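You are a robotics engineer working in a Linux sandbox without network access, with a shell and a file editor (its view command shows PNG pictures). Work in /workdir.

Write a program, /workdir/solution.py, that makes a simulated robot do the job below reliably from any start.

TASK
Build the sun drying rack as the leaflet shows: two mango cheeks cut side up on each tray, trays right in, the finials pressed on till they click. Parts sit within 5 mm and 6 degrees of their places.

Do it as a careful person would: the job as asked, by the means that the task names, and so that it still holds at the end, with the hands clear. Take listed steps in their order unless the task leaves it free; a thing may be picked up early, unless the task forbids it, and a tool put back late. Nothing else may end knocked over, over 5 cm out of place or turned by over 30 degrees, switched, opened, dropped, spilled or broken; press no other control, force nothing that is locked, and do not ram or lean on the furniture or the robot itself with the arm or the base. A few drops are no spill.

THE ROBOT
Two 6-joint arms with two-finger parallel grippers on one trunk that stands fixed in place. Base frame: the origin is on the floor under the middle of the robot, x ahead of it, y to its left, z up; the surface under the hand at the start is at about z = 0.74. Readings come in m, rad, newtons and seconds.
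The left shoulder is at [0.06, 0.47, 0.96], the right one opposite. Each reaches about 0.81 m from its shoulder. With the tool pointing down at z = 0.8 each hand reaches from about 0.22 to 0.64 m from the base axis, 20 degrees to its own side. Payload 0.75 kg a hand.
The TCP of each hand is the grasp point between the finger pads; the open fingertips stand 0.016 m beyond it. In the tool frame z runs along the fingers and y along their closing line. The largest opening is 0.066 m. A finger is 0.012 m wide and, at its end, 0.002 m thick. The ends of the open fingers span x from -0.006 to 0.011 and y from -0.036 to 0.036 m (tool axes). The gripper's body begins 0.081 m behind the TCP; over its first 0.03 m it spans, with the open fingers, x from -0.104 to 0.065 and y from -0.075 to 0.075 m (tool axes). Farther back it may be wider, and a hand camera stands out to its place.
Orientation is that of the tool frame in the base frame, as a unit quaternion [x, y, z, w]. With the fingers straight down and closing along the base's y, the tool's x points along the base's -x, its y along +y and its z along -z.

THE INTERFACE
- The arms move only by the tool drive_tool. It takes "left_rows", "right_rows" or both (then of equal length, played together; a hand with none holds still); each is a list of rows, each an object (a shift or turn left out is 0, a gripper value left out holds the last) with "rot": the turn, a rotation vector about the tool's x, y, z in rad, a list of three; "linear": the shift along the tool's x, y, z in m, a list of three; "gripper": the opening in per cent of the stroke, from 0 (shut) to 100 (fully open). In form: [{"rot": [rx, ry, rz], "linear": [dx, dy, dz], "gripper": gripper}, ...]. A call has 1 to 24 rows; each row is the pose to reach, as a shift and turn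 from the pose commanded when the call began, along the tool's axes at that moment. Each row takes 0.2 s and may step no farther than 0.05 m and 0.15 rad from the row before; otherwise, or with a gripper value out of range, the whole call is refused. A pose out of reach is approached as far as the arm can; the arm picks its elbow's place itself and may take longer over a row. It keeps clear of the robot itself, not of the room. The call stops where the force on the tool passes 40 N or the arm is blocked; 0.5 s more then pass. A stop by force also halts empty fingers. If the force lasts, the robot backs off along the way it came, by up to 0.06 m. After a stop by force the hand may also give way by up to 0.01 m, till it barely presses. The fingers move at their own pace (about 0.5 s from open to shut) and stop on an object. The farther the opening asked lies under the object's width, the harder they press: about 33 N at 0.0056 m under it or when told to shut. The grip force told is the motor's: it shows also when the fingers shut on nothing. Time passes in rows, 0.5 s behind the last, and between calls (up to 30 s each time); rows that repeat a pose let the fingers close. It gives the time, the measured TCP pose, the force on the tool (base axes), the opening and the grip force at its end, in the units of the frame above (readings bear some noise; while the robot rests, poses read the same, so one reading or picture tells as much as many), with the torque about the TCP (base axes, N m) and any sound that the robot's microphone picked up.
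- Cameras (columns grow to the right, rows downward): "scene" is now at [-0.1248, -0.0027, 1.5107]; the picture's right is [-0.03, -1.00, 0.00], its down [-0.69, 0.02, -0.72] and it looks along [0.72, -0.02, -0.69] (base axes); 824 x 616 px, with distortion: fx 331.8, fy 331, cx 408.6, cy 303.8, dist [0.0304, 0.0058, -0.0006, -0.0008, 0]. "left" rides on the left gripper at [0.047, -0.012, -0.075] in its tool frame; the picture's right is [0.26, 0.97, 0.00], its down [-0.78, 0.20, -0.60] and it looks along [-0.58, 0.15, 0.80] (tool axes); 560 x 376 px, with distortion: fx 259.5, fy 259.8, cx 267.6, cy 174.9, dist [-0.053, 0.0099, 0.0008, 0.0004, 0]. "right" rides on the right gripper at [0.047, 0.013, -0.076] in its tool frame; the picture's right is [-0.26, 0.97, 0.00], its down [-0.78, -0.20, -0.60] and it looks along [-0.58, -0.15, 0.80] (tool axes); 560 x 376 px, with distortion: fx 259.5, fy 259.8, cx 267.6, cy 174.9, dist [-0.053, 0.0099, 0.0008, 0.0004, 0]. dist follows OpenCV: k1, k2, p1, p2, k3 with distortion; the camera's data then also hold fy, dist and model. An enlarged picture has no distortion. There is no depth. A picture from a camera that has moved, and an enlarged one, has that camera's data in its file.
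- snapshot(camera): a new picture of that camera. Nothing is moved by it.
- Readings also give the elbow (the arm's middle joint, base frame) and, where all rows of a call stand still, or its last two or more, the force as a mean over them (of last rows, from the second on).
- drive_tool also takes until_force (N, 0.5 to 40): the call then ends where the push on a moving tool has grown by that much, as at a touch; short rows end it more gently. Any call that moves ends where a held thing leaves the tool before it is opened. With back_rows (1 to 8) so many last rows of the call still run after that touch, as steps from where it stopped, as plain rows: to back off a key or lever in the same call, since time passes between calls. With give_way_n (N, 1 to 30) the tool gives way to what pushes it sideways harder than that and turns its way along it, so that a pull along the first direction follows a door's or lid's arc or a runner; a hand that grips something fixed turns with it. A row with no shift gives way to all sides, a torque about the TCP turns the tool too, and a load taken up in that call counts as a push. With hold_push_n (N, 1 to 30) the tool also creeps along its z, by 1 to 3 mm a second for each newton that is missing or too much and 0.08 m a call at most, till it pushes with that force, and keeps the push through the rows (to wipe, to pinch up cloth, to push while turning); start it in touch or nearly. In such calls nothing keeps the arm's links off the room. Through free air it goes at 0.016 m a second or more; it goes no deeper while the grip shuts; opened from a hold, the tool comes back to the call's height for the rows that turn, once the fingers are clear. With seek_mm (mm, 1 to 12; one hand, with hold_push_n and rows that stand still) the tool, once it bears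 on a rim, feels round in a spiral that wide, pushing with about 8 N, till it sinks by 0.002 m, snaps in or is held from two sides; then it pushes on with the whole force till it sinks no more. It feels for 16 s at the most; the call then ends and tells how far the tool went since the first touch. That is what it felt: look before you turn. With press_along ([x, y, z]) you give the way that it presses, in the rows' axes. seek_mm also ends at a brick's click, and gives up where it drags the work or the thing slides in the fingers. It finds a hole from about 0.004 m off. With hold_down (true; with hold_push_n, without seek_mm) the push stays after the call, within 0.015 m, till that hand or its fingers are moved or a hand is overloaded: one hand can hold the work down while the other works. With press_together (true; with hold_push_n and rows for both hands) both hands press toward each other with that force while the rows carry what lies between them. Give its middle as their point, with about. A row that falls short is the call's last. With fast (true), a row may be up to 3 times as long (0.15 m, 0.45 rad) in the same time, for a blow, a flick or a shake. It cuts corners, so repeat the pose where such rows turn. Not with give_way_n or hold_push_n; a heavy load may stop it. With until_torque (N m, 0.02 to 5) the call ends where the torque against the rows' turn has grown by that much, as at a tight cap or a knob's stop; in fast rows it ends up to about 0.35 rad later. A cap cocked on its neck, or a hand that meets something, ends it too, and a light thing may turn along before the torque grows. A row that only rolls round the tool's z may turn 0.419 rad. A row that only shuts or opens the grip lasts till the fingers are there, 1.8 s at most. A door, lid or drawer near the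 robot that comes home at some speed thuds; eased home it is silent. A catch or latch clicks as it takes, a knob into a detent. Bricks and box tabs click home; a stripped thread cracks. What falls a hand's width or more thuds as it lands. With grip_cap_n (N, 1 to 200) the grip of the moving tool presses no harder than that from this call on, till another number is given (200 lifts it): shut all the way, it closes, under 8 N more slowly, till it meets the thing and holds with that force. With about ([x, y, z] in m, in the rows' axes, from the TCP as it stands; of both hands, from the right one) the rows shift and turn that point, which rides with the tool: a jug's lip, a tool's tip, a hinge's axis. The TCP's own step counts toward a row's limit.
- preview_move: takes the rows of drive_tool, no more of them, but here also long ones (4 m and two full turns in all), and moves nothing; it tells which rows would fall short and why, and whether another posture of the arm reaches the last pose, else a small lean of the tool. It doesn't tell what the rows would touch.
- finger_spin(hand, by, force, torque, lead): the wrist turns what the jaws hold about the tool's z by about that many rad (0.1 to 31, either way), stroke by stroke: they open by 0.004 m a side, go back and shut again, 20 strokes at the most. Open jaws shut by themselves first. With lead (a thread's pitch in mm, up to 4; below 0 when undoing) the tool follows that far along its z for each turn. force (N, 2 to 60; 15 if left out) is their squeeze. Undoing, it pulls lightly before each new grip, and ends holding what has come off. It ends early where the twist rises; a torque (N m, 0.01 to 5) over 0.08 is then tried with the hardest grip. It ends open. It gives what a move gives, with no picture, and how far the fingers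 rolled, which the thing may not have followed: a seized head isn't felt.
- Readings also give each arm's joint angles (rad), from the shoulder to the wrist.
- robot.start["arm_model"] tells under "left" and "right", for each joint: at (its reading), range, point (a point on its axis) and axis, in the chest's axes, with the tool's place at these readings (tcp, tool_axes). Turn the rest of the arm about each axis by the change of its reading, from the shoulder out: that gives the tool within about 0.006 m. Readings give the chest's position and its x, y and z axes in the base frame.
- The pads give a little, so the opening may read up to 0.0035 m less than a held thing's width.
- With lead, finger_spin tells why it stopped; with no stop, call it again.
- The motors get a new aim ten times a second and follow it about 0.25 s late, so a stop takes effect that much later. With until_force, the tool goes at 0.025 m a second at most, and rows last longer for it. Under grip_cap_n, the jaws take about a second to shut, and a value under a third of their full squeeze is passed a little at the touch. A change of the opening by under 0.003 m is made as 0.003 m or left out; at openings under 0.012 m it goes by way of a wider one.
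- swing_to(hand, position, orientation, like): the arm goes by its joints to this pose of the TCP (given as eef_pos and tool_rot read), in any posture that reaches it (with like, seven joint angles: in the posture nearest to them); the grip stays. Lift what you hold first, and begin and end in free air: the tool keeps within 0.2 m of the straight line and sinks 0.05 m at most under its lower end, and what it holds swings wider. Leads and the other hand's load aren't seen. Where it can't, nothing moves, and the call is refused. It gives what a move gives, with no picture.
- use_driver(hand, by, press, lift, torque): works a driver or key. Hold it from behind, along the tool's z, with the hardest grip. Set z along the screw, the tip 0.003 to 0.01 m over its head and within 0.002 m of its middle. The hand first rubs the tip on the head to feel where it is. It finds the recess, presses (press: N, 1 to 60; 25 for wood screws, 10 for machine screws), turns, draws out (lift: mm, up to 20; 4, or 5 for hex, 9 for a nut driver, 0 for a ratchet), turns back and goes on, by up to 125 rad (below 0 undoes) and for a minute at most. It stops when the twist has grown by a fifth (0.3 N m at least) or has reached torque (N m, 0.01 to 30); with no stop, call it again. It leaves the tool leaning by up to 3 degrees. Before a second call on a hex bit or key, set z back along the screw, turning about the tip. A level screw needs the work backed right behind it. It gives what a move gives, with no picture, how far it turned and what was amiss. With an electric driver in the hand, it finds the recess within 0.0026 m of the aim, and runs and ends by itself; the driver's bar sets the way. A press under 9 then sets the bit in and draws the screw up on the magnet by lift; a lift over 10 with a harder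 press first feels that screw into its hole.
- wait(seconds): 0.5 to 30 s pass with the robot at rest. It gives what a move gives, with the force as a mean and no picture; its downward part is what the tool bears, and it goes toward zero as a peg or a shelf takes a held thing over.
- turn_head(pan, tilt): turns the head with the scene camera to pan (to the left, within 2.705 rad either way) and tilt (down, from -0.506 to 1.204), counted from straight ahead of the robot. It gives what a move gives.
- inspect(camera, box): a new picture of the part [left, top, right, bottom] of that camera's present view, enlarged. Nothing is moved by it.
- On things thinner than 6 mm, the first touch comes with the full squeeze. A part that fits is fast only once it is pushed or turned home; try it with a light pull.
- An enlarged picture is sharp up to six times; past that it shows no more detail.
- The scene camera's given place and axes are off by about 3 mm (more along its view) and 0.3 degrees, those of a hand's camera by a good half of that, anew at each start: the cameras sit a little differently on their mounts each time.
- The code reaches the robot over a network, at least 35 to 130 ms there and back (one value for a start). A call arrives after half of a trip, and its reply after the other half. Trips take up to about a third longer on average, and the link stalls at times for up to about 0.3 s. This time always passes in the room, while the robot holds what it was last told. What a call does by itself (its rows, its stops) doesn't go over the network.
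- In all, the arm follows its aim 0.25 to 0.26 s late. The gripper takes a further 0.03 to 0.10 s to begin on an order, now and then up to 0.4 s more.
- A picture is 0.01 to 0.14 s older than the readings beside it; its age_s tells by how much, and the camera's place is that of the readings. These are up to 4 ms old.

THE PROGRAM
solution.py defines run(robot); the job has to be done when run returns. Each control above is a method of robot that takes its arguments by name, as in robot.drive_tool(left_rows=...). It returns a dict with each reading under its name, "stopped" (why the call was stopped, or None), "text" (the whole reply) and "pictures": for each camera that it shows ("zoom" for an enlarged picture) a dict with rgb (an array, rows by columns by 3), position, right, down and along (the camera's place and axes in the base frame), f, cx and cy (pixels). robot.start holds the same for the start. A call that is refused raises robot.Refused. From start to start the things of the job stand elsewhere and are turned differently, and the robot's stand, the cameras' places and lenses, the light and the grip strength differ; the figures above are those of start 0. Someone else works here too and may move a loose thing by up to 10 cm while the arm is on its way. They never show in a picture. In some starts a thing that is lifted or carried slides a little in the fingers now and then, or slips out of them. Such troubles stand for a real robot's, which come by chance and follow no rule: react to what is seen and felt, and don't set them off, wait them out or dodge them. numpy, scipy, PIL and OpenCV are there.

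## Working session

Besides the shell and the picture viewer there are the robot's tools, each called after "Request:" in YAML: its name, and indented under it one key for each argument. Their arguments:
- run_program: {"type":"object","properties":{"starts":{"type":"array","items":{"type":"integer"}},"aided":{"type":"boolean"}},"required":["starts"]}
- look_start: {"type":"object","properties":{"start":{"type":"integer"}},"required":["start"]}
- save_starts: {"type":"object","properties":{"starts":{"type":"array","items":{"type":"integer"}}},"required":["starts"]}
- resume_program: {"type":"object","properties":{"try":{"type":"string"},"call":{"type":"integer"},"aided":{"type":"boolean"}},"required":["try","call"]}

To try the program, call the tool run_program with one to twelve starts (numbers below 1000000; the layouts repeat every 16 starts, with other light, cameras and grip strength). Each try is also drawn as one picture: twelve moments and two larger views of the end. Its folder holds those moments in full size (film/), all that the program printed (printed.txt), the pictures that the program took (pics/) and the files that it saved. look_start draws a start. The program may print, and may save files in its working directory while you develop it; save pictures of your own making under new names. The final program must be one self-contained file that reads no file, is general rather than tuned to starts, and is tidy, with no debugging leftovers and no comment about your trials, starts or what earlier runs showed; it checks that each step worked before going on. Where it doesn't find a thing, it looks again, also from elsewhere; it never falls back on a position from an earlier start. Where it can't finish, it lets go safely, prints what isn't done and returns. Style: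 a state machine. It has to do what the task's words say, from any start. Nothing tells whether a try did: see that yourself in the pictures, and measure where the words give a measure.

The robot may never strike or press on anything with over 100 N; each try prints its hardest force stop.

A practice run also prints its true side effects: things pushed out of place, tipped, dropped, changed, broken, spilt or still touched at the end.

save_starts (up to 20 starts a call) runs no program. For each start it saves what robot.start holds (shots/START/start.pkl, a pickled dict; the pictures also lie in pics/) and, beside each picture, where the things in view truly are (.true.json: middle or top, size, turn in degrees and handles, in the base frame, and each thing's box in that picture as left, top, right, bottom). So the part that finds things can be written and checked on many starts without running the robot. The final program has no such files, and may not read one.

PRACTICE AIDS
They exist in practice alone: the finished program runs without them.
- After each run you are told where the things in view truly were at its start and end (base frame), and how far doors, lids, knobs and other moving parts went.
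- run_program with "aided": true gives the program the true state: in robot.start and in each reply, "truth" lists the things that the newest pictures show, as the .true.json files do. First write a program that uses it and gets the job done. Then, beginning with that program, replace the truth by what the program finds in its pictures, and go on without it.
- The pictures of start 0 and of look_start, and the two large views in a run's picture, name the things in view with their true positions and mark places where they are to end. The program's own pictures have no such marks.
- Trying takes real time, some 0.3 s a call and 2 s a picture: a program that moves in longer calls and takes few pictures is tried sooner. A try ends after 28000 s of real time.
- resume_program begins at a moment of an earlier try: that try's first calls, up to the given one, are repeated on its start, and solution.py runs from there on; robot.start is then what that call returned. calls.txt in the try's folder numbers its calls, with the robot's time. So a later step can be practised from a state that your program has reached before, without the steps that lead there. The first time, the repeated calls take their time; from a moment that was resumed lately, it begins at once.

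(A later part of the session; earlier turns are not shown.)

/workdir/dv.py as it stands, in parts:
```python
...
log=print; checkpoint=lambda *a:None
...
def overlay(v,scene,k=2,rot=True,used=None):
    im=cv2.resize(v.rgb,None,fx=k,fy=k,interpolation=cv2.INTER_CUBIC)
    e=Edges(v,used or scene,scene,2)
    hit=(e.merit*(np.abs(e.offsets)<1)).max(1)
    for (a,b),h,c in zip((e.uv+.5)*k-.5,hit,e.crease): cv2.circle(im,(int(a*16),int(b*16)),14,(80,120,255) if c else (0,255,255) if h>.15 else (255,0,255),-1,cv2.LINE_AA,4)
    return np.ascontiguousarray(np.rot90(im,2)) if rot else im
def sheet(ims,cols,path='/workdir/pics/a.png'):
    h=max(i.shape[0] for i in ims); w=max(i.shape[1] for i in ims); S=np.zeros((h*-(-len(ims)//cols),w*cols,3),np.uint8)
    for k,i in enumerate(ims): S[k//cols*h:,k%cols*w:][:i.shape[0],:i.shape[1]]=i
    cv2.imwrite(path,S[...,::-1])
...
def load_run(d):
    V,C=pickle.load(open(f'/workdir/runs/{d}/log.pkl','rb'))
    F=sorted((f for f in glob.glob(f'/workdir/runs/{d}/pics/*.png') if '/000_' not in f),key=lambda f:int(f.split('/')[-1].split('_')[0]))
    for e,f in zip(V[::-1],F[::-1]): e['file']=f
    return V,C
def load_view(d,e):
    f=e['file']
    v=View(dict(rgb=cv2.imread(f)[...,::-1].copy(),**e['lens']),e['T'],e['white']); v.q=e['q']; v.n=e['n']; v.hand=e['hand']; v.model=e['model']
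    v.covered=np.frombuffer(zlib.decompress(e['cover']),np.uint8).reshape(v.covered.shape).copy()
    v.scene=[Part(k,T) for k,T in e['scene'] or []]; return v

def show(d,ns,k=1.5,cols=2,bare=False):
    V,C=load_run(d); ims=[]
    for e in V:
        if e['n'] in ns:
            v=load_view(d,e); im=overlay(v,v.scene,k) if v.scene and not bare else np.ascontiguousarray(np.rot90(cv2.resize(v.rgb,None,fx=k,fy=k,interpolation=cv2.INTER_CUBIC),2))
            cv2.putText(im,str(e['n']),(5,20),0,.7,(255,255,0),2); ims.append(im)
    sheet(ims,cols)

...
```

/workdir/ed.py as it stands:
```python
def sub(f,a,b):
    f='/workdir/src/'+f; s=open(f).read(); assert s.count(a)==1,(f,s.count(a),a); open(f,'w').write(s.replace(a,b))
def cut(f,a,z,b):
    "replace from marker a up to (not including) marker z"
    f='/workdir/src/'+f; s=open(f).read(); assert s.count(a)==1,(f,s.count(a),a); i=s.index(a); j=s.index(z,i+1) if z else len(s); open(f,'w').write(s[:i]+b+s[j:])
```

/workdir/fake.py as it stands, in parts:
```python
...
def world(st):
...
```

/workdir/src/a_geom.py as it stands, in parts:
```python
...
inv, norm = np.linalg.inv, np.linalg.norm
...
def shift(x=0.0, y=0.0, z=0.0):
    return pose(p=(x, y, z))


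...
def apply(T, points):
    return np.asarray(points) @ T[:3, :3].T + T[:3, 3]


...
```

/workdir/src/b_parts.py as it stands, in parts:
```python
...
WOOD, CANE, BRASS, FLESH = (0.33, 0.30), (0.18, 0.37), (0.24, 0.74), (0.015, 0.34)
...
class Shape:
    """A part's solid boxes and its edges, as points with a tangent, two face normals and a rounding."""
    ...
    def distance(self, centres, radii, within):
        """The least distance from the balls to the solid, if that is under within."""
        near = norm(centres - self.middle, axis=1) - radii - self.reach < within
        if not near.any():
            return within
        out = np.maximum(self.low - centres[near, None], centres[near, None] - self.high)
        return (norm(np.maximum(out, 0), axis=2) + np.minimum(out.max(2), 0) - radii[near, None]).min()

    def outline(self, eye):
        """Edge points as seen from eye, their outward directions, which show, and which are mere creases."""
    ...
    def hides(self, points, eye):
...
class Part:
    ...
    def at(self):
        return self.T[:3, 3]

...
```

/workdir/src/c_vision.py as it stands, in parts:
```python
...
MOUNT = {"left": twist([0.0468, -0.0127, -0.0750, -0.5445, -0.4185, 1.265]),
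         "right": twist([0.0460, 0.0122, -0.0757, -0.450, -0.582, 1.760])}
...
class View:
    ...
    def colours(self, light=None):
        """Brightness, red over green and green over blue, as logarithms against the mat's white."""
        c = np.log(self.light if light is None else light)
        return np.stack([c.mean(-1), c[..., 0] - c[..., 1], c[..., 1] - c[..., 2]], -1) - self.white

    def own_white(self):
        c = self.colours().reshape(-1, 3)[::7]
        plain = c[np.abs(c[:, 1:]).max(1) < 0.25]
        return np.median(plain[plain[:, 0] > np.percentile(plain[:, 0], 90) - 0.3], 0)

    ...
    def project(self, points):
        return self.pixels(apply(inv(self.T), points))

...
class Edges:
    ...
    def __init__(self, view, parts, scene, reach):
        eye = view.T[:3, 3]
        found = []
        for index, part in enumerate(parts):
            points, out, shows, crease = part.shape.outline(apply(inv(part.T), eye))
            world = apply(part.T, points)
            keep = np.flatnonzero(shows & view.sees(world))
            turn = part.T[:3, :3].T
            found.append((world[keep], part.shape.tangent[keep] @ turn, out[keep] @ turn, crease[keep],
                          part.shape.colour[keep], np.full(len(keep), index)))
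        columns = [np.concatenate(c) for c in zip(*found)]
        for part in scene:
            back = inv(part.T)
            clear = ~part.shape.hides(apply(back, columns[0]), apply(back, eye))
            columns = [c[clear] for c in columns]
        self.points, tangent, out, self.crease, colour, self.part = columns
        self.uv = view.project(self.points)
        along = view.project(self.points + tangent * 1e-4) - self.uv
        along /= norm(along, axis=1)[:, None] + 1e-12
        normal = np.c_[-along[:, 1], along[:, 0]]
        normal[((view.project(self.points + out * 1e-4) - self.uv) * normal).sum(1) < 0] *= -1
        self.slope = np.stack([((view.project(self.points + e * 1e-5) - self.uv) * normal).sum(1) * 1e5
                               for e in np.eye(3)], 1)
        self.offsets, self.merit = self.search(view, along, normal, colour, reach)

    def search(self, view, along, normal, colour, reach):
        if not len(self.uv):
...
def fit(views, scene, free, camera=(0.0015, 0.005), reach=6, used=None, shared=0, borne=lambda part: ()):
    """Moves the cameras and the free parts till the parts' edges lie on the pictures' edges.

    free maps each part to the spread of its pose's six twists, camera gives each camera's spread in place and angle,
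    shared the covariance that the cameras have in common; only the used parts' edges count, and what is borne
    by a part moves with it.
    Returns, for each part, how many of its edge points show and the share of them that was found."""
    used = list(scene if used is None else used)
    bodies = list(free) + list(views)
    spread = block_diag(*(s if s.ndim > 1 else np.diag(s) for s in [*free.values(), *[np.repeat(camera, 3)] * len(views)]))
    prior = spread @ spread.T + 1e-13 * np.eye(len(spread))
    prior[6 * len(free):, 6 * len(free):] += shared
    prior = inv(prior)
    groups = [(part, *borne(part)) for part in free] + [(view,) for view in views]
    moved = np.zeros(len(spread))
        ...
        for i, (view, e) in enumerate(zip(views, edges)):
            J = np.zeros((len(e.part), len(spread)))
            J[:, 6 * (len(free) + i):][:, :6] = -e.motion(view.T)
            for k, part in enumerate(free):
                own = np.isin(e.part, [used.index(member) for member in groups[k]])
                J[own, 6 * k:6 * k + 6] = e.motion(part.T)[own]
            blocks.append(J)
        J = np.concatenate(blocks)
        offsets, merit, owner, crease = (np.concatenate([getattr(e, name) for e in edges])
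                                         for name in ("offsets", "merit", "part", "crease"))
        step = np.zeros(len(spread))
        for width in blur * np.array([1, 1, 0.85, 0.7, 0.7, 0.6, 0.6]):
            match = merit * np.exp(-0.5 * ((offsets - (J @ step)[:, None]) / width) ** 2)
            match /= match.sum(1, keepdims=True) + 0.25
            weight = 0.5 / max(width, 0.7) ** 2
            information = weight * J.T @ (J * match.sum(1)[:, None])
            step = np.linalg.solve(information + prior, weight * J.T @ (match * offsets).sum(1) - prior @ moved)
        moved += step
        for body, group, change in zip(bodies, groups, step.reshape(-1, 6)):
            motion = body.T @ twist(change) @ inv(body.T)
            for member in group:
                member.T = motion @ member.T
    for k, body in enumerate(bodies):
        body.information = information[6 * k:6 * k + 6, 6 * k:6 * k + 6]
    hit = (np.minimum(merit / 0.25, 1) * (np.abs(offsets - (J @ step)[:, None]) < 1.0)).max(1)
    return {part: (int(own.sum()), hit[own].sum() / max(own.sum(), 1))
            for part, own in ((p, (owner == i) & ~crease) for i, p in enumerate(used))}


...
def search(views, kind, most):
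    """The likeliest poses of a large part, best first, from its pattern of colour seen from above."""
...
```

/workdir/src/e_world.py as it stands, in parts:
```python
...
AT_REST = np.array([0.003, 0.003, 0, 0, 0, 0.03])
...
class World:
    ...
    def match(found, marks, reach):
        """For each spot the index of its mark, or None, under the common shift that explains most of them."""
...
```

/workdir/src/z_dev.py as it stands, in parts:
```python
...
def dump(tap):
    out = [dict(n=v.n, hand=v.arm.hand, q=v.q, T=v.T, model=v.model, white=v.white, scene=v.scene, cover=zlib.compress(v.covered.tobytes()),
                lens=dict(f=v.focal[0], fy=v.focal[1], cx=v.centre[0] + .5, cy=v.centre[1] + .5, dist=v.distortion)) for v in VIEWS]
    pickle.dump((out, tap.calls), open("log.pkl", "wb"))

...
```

```bash
cd /workdir && sed -n 220,247p runs/016_start12/log.txt | cut -c1-200; echo; grep -n "TROUBLE" runs/016_start5/log.txt; grep -B12 -A8 "TROUBLE" runs/016_start5/log.txt | cut -c1-170 | grep -v "^    \|File"
```

```text
== checkpoint 450 lay_cheek t 622.8 800
pick cheek right grasp [-2.0 -0.0 28.0 | 180.0 0.0 0.0]
  recheck 452 cheek 57 0.89 [-1.0 0.4 -0.0 | -0.0 -0.0 1.8]
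  at grasp [-0.6 0.2 -0.4 | 0.1 -0.1 -0.0]
  closed 0.0403 3.9 [-0.4 0.6 0.2 | 0.0 0.0 -0.2]
  measure 460 0.2 45 0.61 moved [-0.8 0.1 -0.4 | -0.1 -0.4 0.3] base [-0.6 1.3 0.0 | 0.0 0.0 -0.0]
  recheck 460 tray 74 0.75 [-0.3 -0.1 0.0 | 0.0 -0.0 -0.1]
  lowered [-0.4 -0.2 -0.1 | -0.1 -0.0 0.0] [1.5, 2.6, 2.1]
  recheck 467 cheek 57 0.77 [0.2 0.5 -0.0 | 0.0 -0.0 -1.3]
  put [-0.6 0.2 -0.0 | 0.0 -0.0 -1.4]
== checkpoint 467 lay_cheek t 648.8 828
pick cheek left grasp [-2.0 -0.0 28.0 | 180.0 0.0 0.0]
  recheck 472 cheek 57 0.68 [-0.1 0.1 0.0 | -0.0 0.0 0.6]
  at grasp [-1.4 0.9 -0.3 | 0.1 0.2 0.2]
  closed 0.0409 3.2 [-0.7 0.8 0.6 | 0.0 0.3 -0.1]
  measure 478 0.2 45 0.68 moved [-1.5 0.3 -0.5 | 0.1 -0.6 -0.0] base [-0.6 1.3 0.0 | 0.0 0.0 -0.0]
  recheck 478 tray 65 0.83 [0.2 -0.3 0.0 | 0.0 0.0 -0.1]
  lowered [-0.1 1.1 0.6 | 0.1 0.2 0.2] [1.0, -1.7, 3.0]
  recheck 483 cheek 57 0.7 [-0.1 0.4 -0.0 | -0.0 -0.0 0.6]
  put [0.1 1.1 -0.0 | 0.0 -0.0 0.7]
== checkpoint 483 slide_in t 656.5 855
pick tray right grasp [-62.3 0.0 21.3 | 0.0 145.0 0.0]
  recheck 487 tray 118 0.69 [0.2 0.4 0.0 | 0.0 0.0 -0.0]
  at grasp [0.8 -0.4 -0.3 | -0.1 -0.1 -0.3]
  closed 0.0191 24.0 [0.5 0.0 -0.4 | -0.2 -0.1 -0.3]
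   # 492 696.5 ['stopped in row 5 (right hand): the held thing left the tool; the commanded pose is now the measured one']
TROUBLE 492 the right arm was stopped: stopped in row 5 (right hand): the held thing left the tool; the commanded pose is now the measured one
Traceback (most recent call last):

251:TROUBLE 520 the tray is not where it was
295:TROUBLE 601 the tray is not where it was
  confirm 499 tray 215 0.77 [-0.8 0.0 0.3 | -0.1 -0.0 -0.1]
== checkpoint 499 slide_in t 646.3 873
pick tray left grasp [-61.3 0.0 21.5 | 0.0 150.0 0.0]
  recheck 501 tray 137 0.63 [-0.7 0.7 0.0 | 0.0 -0.0 0.0]
  at grasp [1.4 -1.1 0.3 | -0.0 -0.0 -0.0]
  closed 0.0191 27.7 [0.9 -1.9 0.2 | 0.2 0.1 -0.2]
  measure 510 1 57 0.71 moved [1.1 -1.7 -1.7 | -1.1 -1.2 0.2] base [1.4 0.6 0.0 | 0.0 -0.0 -0.7]
  lowered [-1.0 0.2 -0.4 | 0.1 0.4 0.1] [-5.6, 9.1, 2.2]
  recheck 517 tray 128 0.53 [-4.0 0.1 0.0 | 0.0 0.0 0.3]
  put [-4.9 0.3 0.0 | 0.0 0.0 0.3]
pick tray right grasp [-59.3 0.0 21.7 | 0.0 160.0 0.0]
  recheck 520 tray 124 0.37 [-2.8 -1.0 0.0 | -0.0 -0.0 -0.1]
TROUBLE 520 the tray is not where it was
== checkpoint 520 search t 688.1 914
  guess tray [ 0.471 -0.139  0.748] 357 [0.82]
== checkpoint 524 slide_in t 694.9 920
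pick tray right grasp [-61.3 0.0 21.5 | 0.0 150.0 0.0]
  recheck 527 tray 122 0.8 [-0.1 -0.3 0.0 | -0.0 0.0 0.1]
  at grasp [-1.4 0.9 -0.7 | -0.1 0.1 0.3]
  closed 0.0191 28.3 [-1.3 1.2 -0.2 | -0.2 0.0 0.2]
  measure 538 1 316 0.7 moved [0.4 -0.3 0.9 | 0.3 -0.2 -0.3] base [-0.2 0.6 -0.0 | 0.0 -0.0 -0.2]
--
  measure 583 0.2 44 0.64 moved [-1.7 -0.3 -1.6 | -0.0 0.6 0.0] base [-0.2 0.6 -0.0 | 0.0 -0.0 -0.2]
  recheck 583 tray 48 0.85 [0.2 0.3 0.0 | -0.0 0.0 -0.0]
  lowered [-0.1 1.7 1.4 | 0.2 -0.3 0.0] [0.6, 1.6, 2.4]
  recheck 591 cheek 57 0.66 [0.5 -0.8 0.0 | -0.0 -0.0 -1.1]
  put [0.7 1.2 0.0 | -0.0 -0.0 -1.1]
== checkpoint 591 lay_cheek t 786.0 1038
pick cheek right grasp [1.3 0.0 28.1 | 0.0 175.0 0.0]
  recheck 593 cheek 57 0.81 [0.8 -0.8 -0.0 | 0.0 0.0 0.1]
  at grasp [0.6 -0.4 -1.0 | -0.0 0.0 -0.1]
  closed 0.041 2.7 [0.4 -1.1 1.0 | 0.1 -0.0 -0.2]
  measure 601 0.2 45 0.91 moved [-0.4 -0.3 -0.6 | 0.0 0.1 0.2] base [-0.2 0.6 -0.0 | 0.0 -0.0 -0.2]
  recheck 601 tray 34 0.43 [-0.2 0.2 0.0 | -0.0 -0.0 0.5]
TROUBLE 601 the tray is not where it was
Traceback (most recent call last):
```

```bash
cd /workdir && python3 -c "
from dv import *
show('016_start5',[501,510,517,520,527,601],1.1,2)"
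```

```text
(no output)
```

View /workdir/pics/a.png

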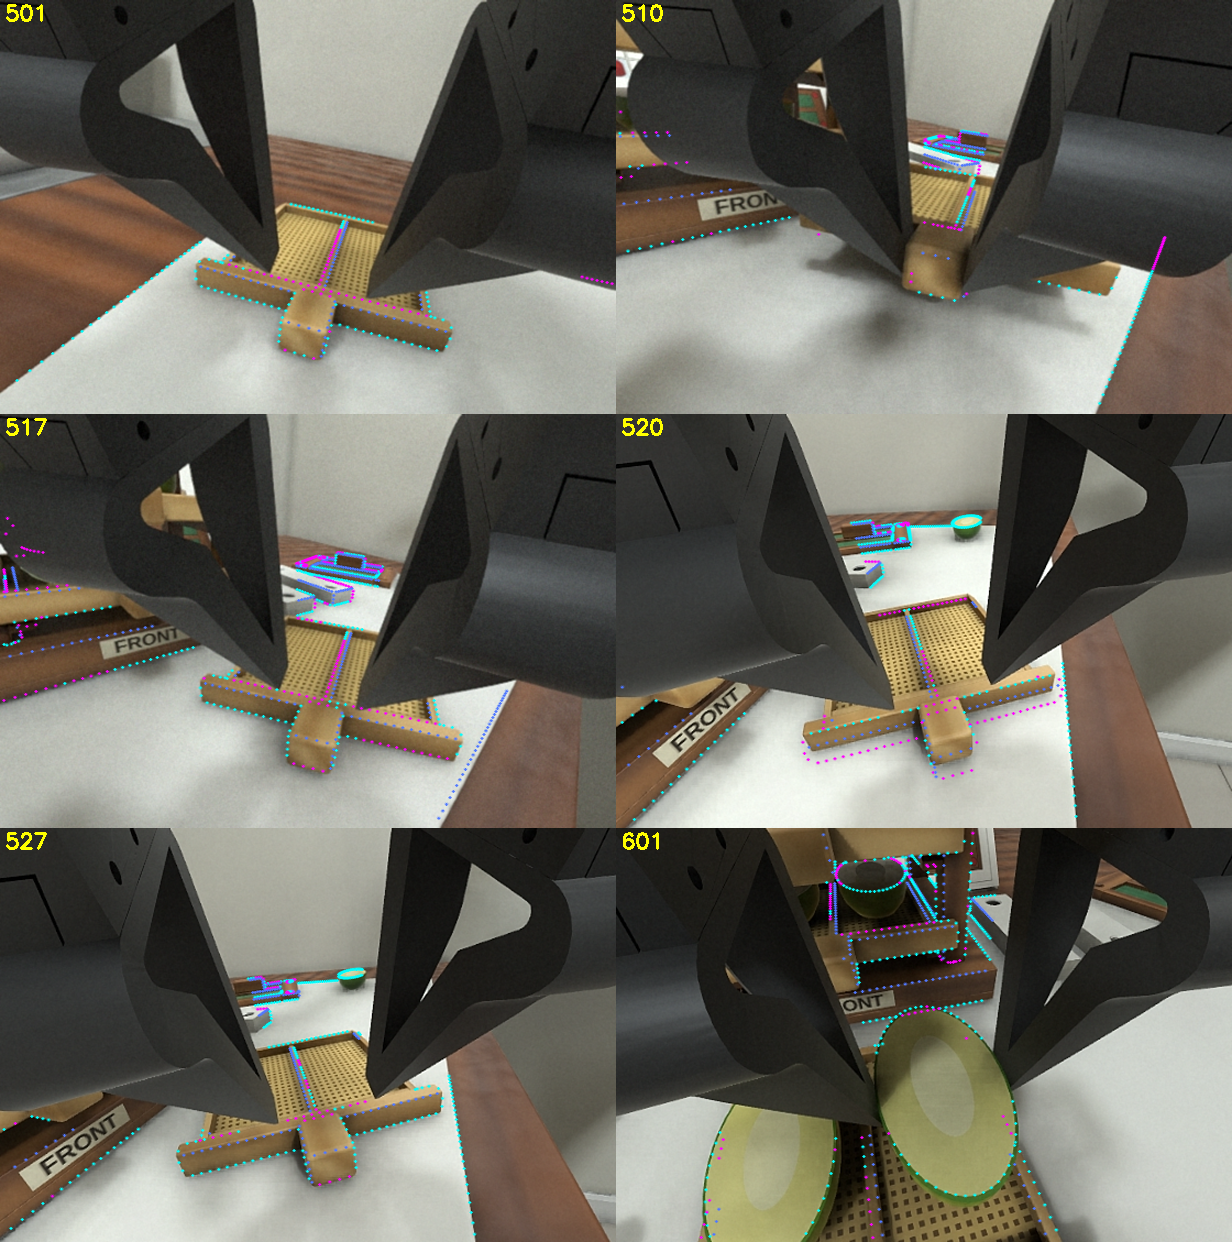

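```bash
cd /workdir && python3 - <<'E'
from ed import *
sub('c_vision.py','''            turn = part.T[:3, :3].T
            found.append((world[keep], part.shape.tangent[keep] @ turn, out[keep] @ turn, crease[keep],
                          part.shape.colour[keep], np.full(len(keep), index)))
''','''            turn, beside = part.T[:3, :3].T, points[keep] + 0.002 * out[keep]
            inward = crease[keep] | part.shape.hides(2 * beside - own_eye, beside)
            found.append((world[keep], part.shape.tangent[keep] @ turn, out[keep] @ turn, crease[keep], inward,
                          part.shape.colour[keep], np.full(len(keep), index)))
''')
sub('c_vision.py','''            points, out, shows, crease = part.shape.outline(apply(inv(part.T), eye))
''','''            own_eye = apply(inv(part.T), eye)
            points, out, shows, crease = part.shape.outline(own_eye)
''')
sub('c_vision.py','''        self.points, tangent, out, self.crease, colour, self.part = columns
''','''        self.points, tangent, out, self.crease, inward, colour, self.part = columns
''')
sub('c_vision.py','''        self.offsets, self.merit = self.search(view, along, normal, colour, reach)
''','''        self.offsets, self.merit = self.search(view, along, normal, colour, reach)
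        self.telling = ~inward & ~view.black(self.uv - 2 * normal)
''')
sub('c_vision.py','''    def own_white(self):''','''    def colours_at(self, uv):
        column, row = np.clip(np.round(uv), 0, [self.width - 1, self.height - 1]).astype(int).T
        return self.colours(self.light[row, column])

    def black(self, uv):
        """Which of the pixels are dark and grey, like the robot."""
        c = self.colours_at(uv)
        return (c[:, 0] < -0.7) & (norm(c[:, 1:], axis=1) < 0.12)

    def own_white(self):''')
sub('c_vision.py','''        offsets, merit, owner, crease = (np.concatenate([getattr(e, name) for e in edges])
                                         for name in ("offsets", "merit", "part", "crease"))''','''        offsets, merit, owner, telling = (np.concatenate([getattr(e, name) for e in edges])
                                          for name in ("offsets", "merit", "part", "telling"))''')
sub('c_vision.py','(owner == i) & ~crease) for','(owner == i) & telling) for')
sub('c_vision.py','how many of its edge points show and','how many points of its outline show and')
E
cat > t16.py <<'E'
from dv import *
import re
rng=np.random.default_rng(0); res={}
for d in sys.argv[1:]:
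    V,C=load_run(d); V={e['n']:e for e in V}
    for l in open(f'runs/{d}/log.txt'):
        m=re.match(r'  recheck (\d+) (\w+)',l)
        if not m: continue
        n,kind=int(m[1]),m[2]; v=load_view(d,V[n]); eye=v.T[:3,3]; tcp=(v.T@inv(MOUNT[v.hand]))[:3,3]
        p=min((p for p in v.scene if p.kind==kind),key=lambda p:p.shape.distance(apply(inv(p.T),tcp[None]),np.zeros(1),1))
        T0=[b.T for b in v.scene+[v]]; out=[]
        for off in (0,.003,.007,.012,.03,.06):
            a=rng.uniform(0,6.3); best=[]
            for k,reaches in ((1,(5,)),(4,(18,5))):
                for b,T in zip(v.scene+[v],T0): b.T=T
                true=p.T; p.T=shift(off*np.cos(a),off*np.sin(a))@p.T
                for r in reaches: c,s=fit([v],v.scene,{p:np.array([.003,.003,0,0,0,.03])*k},reach=r)[p]
                best.append((c,round(s,2),round(norm(p.at-true[:3,3])*1e3,1)))
            out.append(best)
        res.setdefault(kind,[]).append(out)
pickle.dump(res,open('t16.pkl','wb'))
for kind,r in res.items():
    r=np.array(r); print(kind,len(r),'count',np.percentile(r[:,0,0,0],[0,50]),'share at truth',np.percentile(r[:,0,0,1],[0,10,50]))
    for i,off in enumerate((0,3,7,12,30,60)):
        wide=(r[:,i,0,1]<.8)&(r[:,i,1,1]>r[:,i,0,1]+.05); f=np.where(wide[:,None],r[:,i,1],r[:,i,0]); bad=f[:,2]>2
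        print('  ',off,'wrong',bad.sum(),'their shares/err',[(int(c),s,e) for c,s,e in f[bad][np.argsort(-f[bad][:,1])][:4].tolist()])
E
time python3 t16.py 016_start5 016_start12
```

```text
ladder 4 count [71. 78.] share at truth [0.72  0.756 0.85 ]
   0 wrong 0 their shares/err []
   3 wrong 0 their shares/err []
   7 wrong 1 their shares/err [(75, 0.84, 3.7)]
   12 wrong 0 their shares/err []
   30 wrong 4 their shares/err [(113, 0.35, 24.8), (79, 0.31, 19.8), (75, 0.28, 35.8), (106, 0.06, 31.2)]
   60 wrong 4 their shares/err [(24, 0.76, 60.1), (105, 0.25, 53.4), (101, 0.13, 58.2), (53, 0.12, 63.9)]
finial 2 count [31. 31.] share at truth [1. 1. 1.]
   0 wrong 0 their shares/err []
   3 wrong 0 their shares/err []
   7 wrong 0 their shares/err []
   12 wrong 1 their shares/err [(26, 0.14, 12.0)]
   30 wrong 2 their shares/err [(31, 0.16, 12.5), (17, 0.0, 30.0)]
   60 wrong 2 their shares/err [(19, 0.0, 60.0), (14, 0.0, 60.0)]
tray 47 count [18. 68.] share at truth [0.18  0.816 0.92 ]
   0 wrong 1 their shares/err [(68, 0.9, 7.4)]
   3 wrong 2 their shares/err [(68, 0.9, 7.4), (35, 0.84, 2.1)]
   7 wrong 6 their shares/err [(68, 0.9, 7.4), (35, 0.86, 6.0), (37, 0.79, 7.8), (41, 0.78, 10.1)]
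   12 wrong 12 their shares/err [(68, 0.9, 7.4), (39, 0.77, 9.5), (35, 0.75, 5.5), (69, 0.75, 3.2)]
   30 wrong 47 their shares/err [(28, 1.0, 29.9), (33, 0.97, 32.4), (35, 0.63, 28.0), (29, 0.56, 30.0)]
   60 wrong 47 their shares/err [(15, 0.7, 58.6), (54, 0.56, 60.2), (36, 0.56, 57.9), (36, 0.54, 57.0)]
cheek 27 count [55. 57.] share at truth [0.56  0.656 0.73 ]
   0 wrong 0 their shares/err []
   3 wrong 3 their shares/err [(57, 0.73, 2.7), (57, 0.72, 2.8), (55, 0.71, 3.0)]
   7 wrong 2 their shares/err [(55, 0.69, 3.3), (57, 0.65, 3.0)]
   12 wrong 2 their shares/err [(47, 0.66, 3.1), (54, 0.35, 11.4)]
   30 wrong 27 their shares/err [(54, 0.4, 3.7), (40, 0.31, 35.8), (55, 0.28, 13.7), (37, 0.28, 29.6)]
   60 wrong 27 their shares/err [(22, 0.95, 75.0), (26, 0.63, 60.8), (19, 0.54, 55.8), (30, 0.47, 59.0)]
real	1m26.214s
user	1m26.043s
sys	0m0.284s
```

```bash
cd /workdir && python3 - <<'E'
from dv import *
ims=[]
for d,n in (('016_start12',452),('016_start12',467),('016_start12',472),('016_start5',591),('016_start5',593),('016_start12',449)):
    V,C=load_run(d); e=[e for e in V if e['n']==n][0]; v=load_view(d,e); tcp=(v.T@inv(MOUNT[v.hand]))[:3,3]
    p=min((p for p in v.scene if p.kind=='cheek'),key=lambda p:norm(p.at-tcp)); k=2.4
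    im=overlay(v,v.scene,k,rot=False); c=(v.project(apply(p.T,[[0,0,.018]]))[0]*k).astype(int)
    im=cv2.copyMakeBorder(im,250,250,250,250,0); ims.append(np.rot90(im[c[1]+30:c[1]+470,c[0]+40:c[0]+460],2))
sheet(ims,3)
E
sed -n 210,219p runs/016_start12/log.txt
```

```text
== checkpoint 432 lay_cheek t 596.5 770
pick cheek right grasp [-0.1 0.0 28.2 | 0.0 165.0 0.0]
  recheck 434 cheek 57 0.93 [0.4 -0.5 -0.0 | 0.0 0.0 0.9]
  at grasp [1.6 0.3 -0.5 | 0.0 0.1 -0.0]
  closed 0.0403 4.0 [1.1 0.0 1.2 | 0.1 0.3 -0.1]
  measure 442 1 43 0.91 moved [2.3 0.0 -2.6 | 0.9 -1.5 1.2] base [-0.6 1.3 0.0 | 0.0 0.0 -0.0]
  recheck 442 tray 46 0.86 [-0.2 0.1 0.0 | -0.0 0.0 0.2]
  lowered [-0.8 -0.2 -1.7 | -0.2 0.1 0.1] [-5.4, -5.1, 2.9]
  recheck 450 cheek 57 0.65 [-2.6 -0.1 -0.0 | 0.0 -0.0 -1.3]
  put [-3.7 -0.1 -0.0 | 0.0 0.0 -1.0]Traceback (most recent call last):
  File "<stdin>", line 4, in <module>
IndexError: list index out of range
```

View /workdir/pics/a.png

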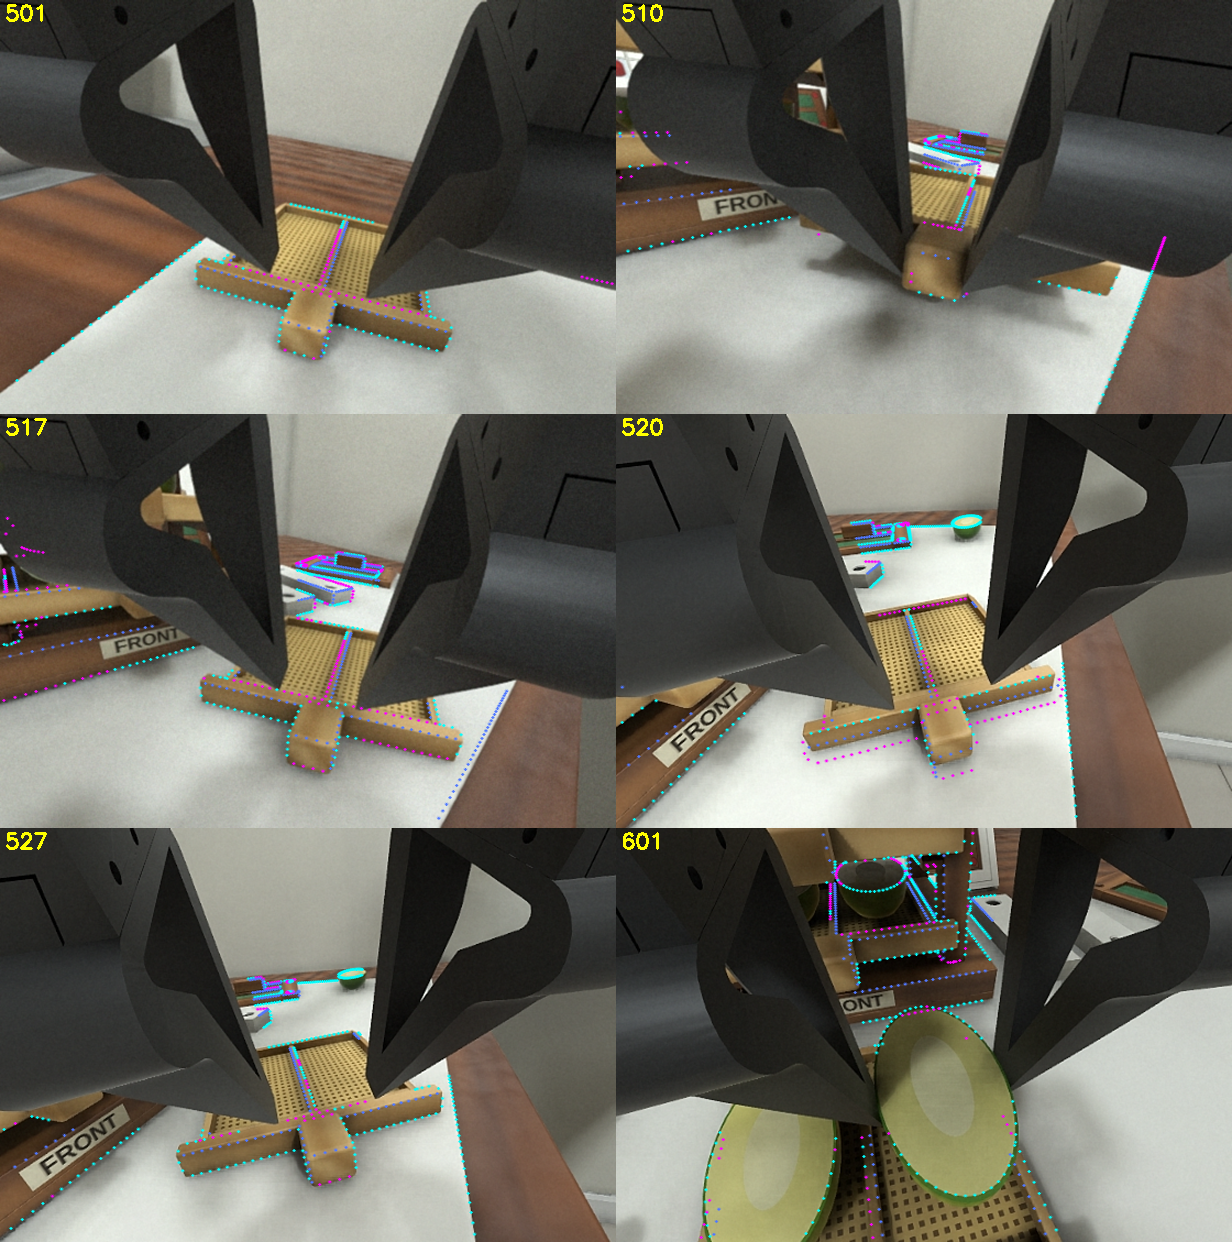

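```bash
cd /workdir && rm pics/a.png; python3 - <<'E'
from dv import *
ims=[]
for d,n in (('016_start12',452),('016_start12',467),('016_start12',472),('016_start5',591),('016_start5',593),('016_start12',450)):
    V,C=load_run(d); e=[e for e in V if e['n']==n][0]; v=load_view(d,e); tcp=(v.T@inv(MOUNT[v.hand]))[:3,3]
    p=min((p for p in v.scene if p.kind=='cheek'),key=lambda p:norm(p.at-tcp)); k=2.2
    im=overlay(v,v.scene,k,rot=False); c=(v.project(apply(p.T,[[0,0,.018]]))[0]*k).astype(int)
    im=cv2.copyMakeBorder(im,250,250,250,250,0); ims.append(np.rot90(im[c[1]+50:c[1]+450,c[0]+60:c[0]+440],2))
sheet(ims,3)
E
```

```text
(no output)
```

View /workdir/pics/a.png

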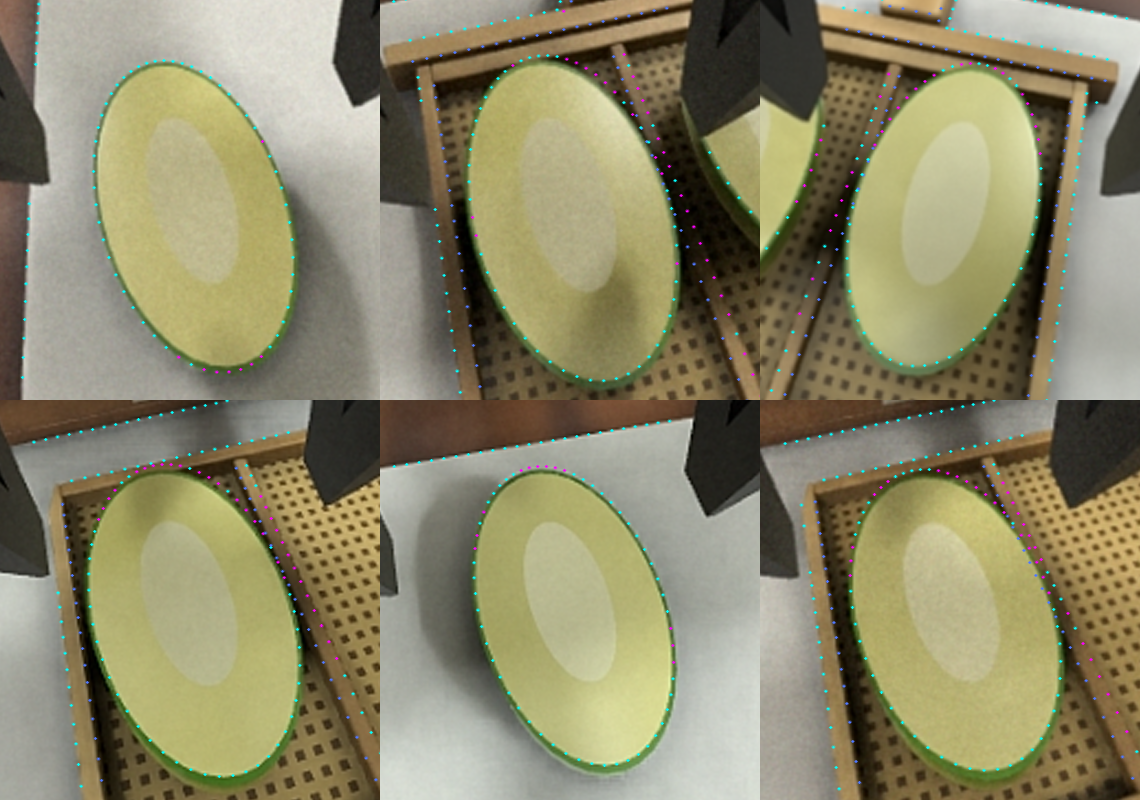

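```bash
cd /workdir && cat > t17.py <<'E'
from dv import *
import re
S=[]
for d in ('016_start5','016_start12'):
    V,C=load_run(d); V={e['n']:e for e in V}
    for l in open(f'runs/{d}/log.txt'):
        m=re.match(r'  recheck (\d+) cheek',l)
        if m:
            v=load_view(d,V[int(m[1])]); tcp=(v.T@inv(MOUNT[v.hand]))[:3,3]
            p=min((p for p in v.scene if p.kind=='cheek'),key=lambda p:norm(p.at-tcp)); S.append((v,p,v.T,p.T))
for a,b in ((36.6,20.7),(36,20.4),(36,20),(35.5,20),(35.5,19.7),(35,19.7),(35,20),(34.5,19.5)):
    sh=Shape(FLESH,cores=[(-14,14,-8,8,0,7)],rims=[(0,0,22,a,b,1,1,0)]); r=[]
    for v,p,Tv,Tp in S:
        v.T,p.T,p.shape=Tv,Tp,sh
        for _ in range(2): c,s=fit([v],[p],{p:AT_REST},(1e-5,1e-5),reach=5)[p]
        r.append((s,p.at[2]>.75))
    r=np.array(r); print(a,b,np.percentile(r[r[:,1]==0,0],[0,50]),np.percentile(r[r[:,1]==1,0],[0,50]))
E
python3 t17.py
```

```text
36.6 20.7 [0.614 0.781] [0.632 0.719]
36 20.4 [0.806 0.982] [0.75  0.804]
36 20 [0.944 0.982] [0.643 0.82 ]
35.5 20 [0.909 1.   ] [0.69 0.8 ]
35.5 19.7 [0.782 0.927] [0.527 0.691]
35 19.7 [0.63  0.843] [0.5  0.63]
35 20 [0.964 1.   ] [0.545 0.745]
34.5 19.5 [0.556 0.593] [0.5   0.556]
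```

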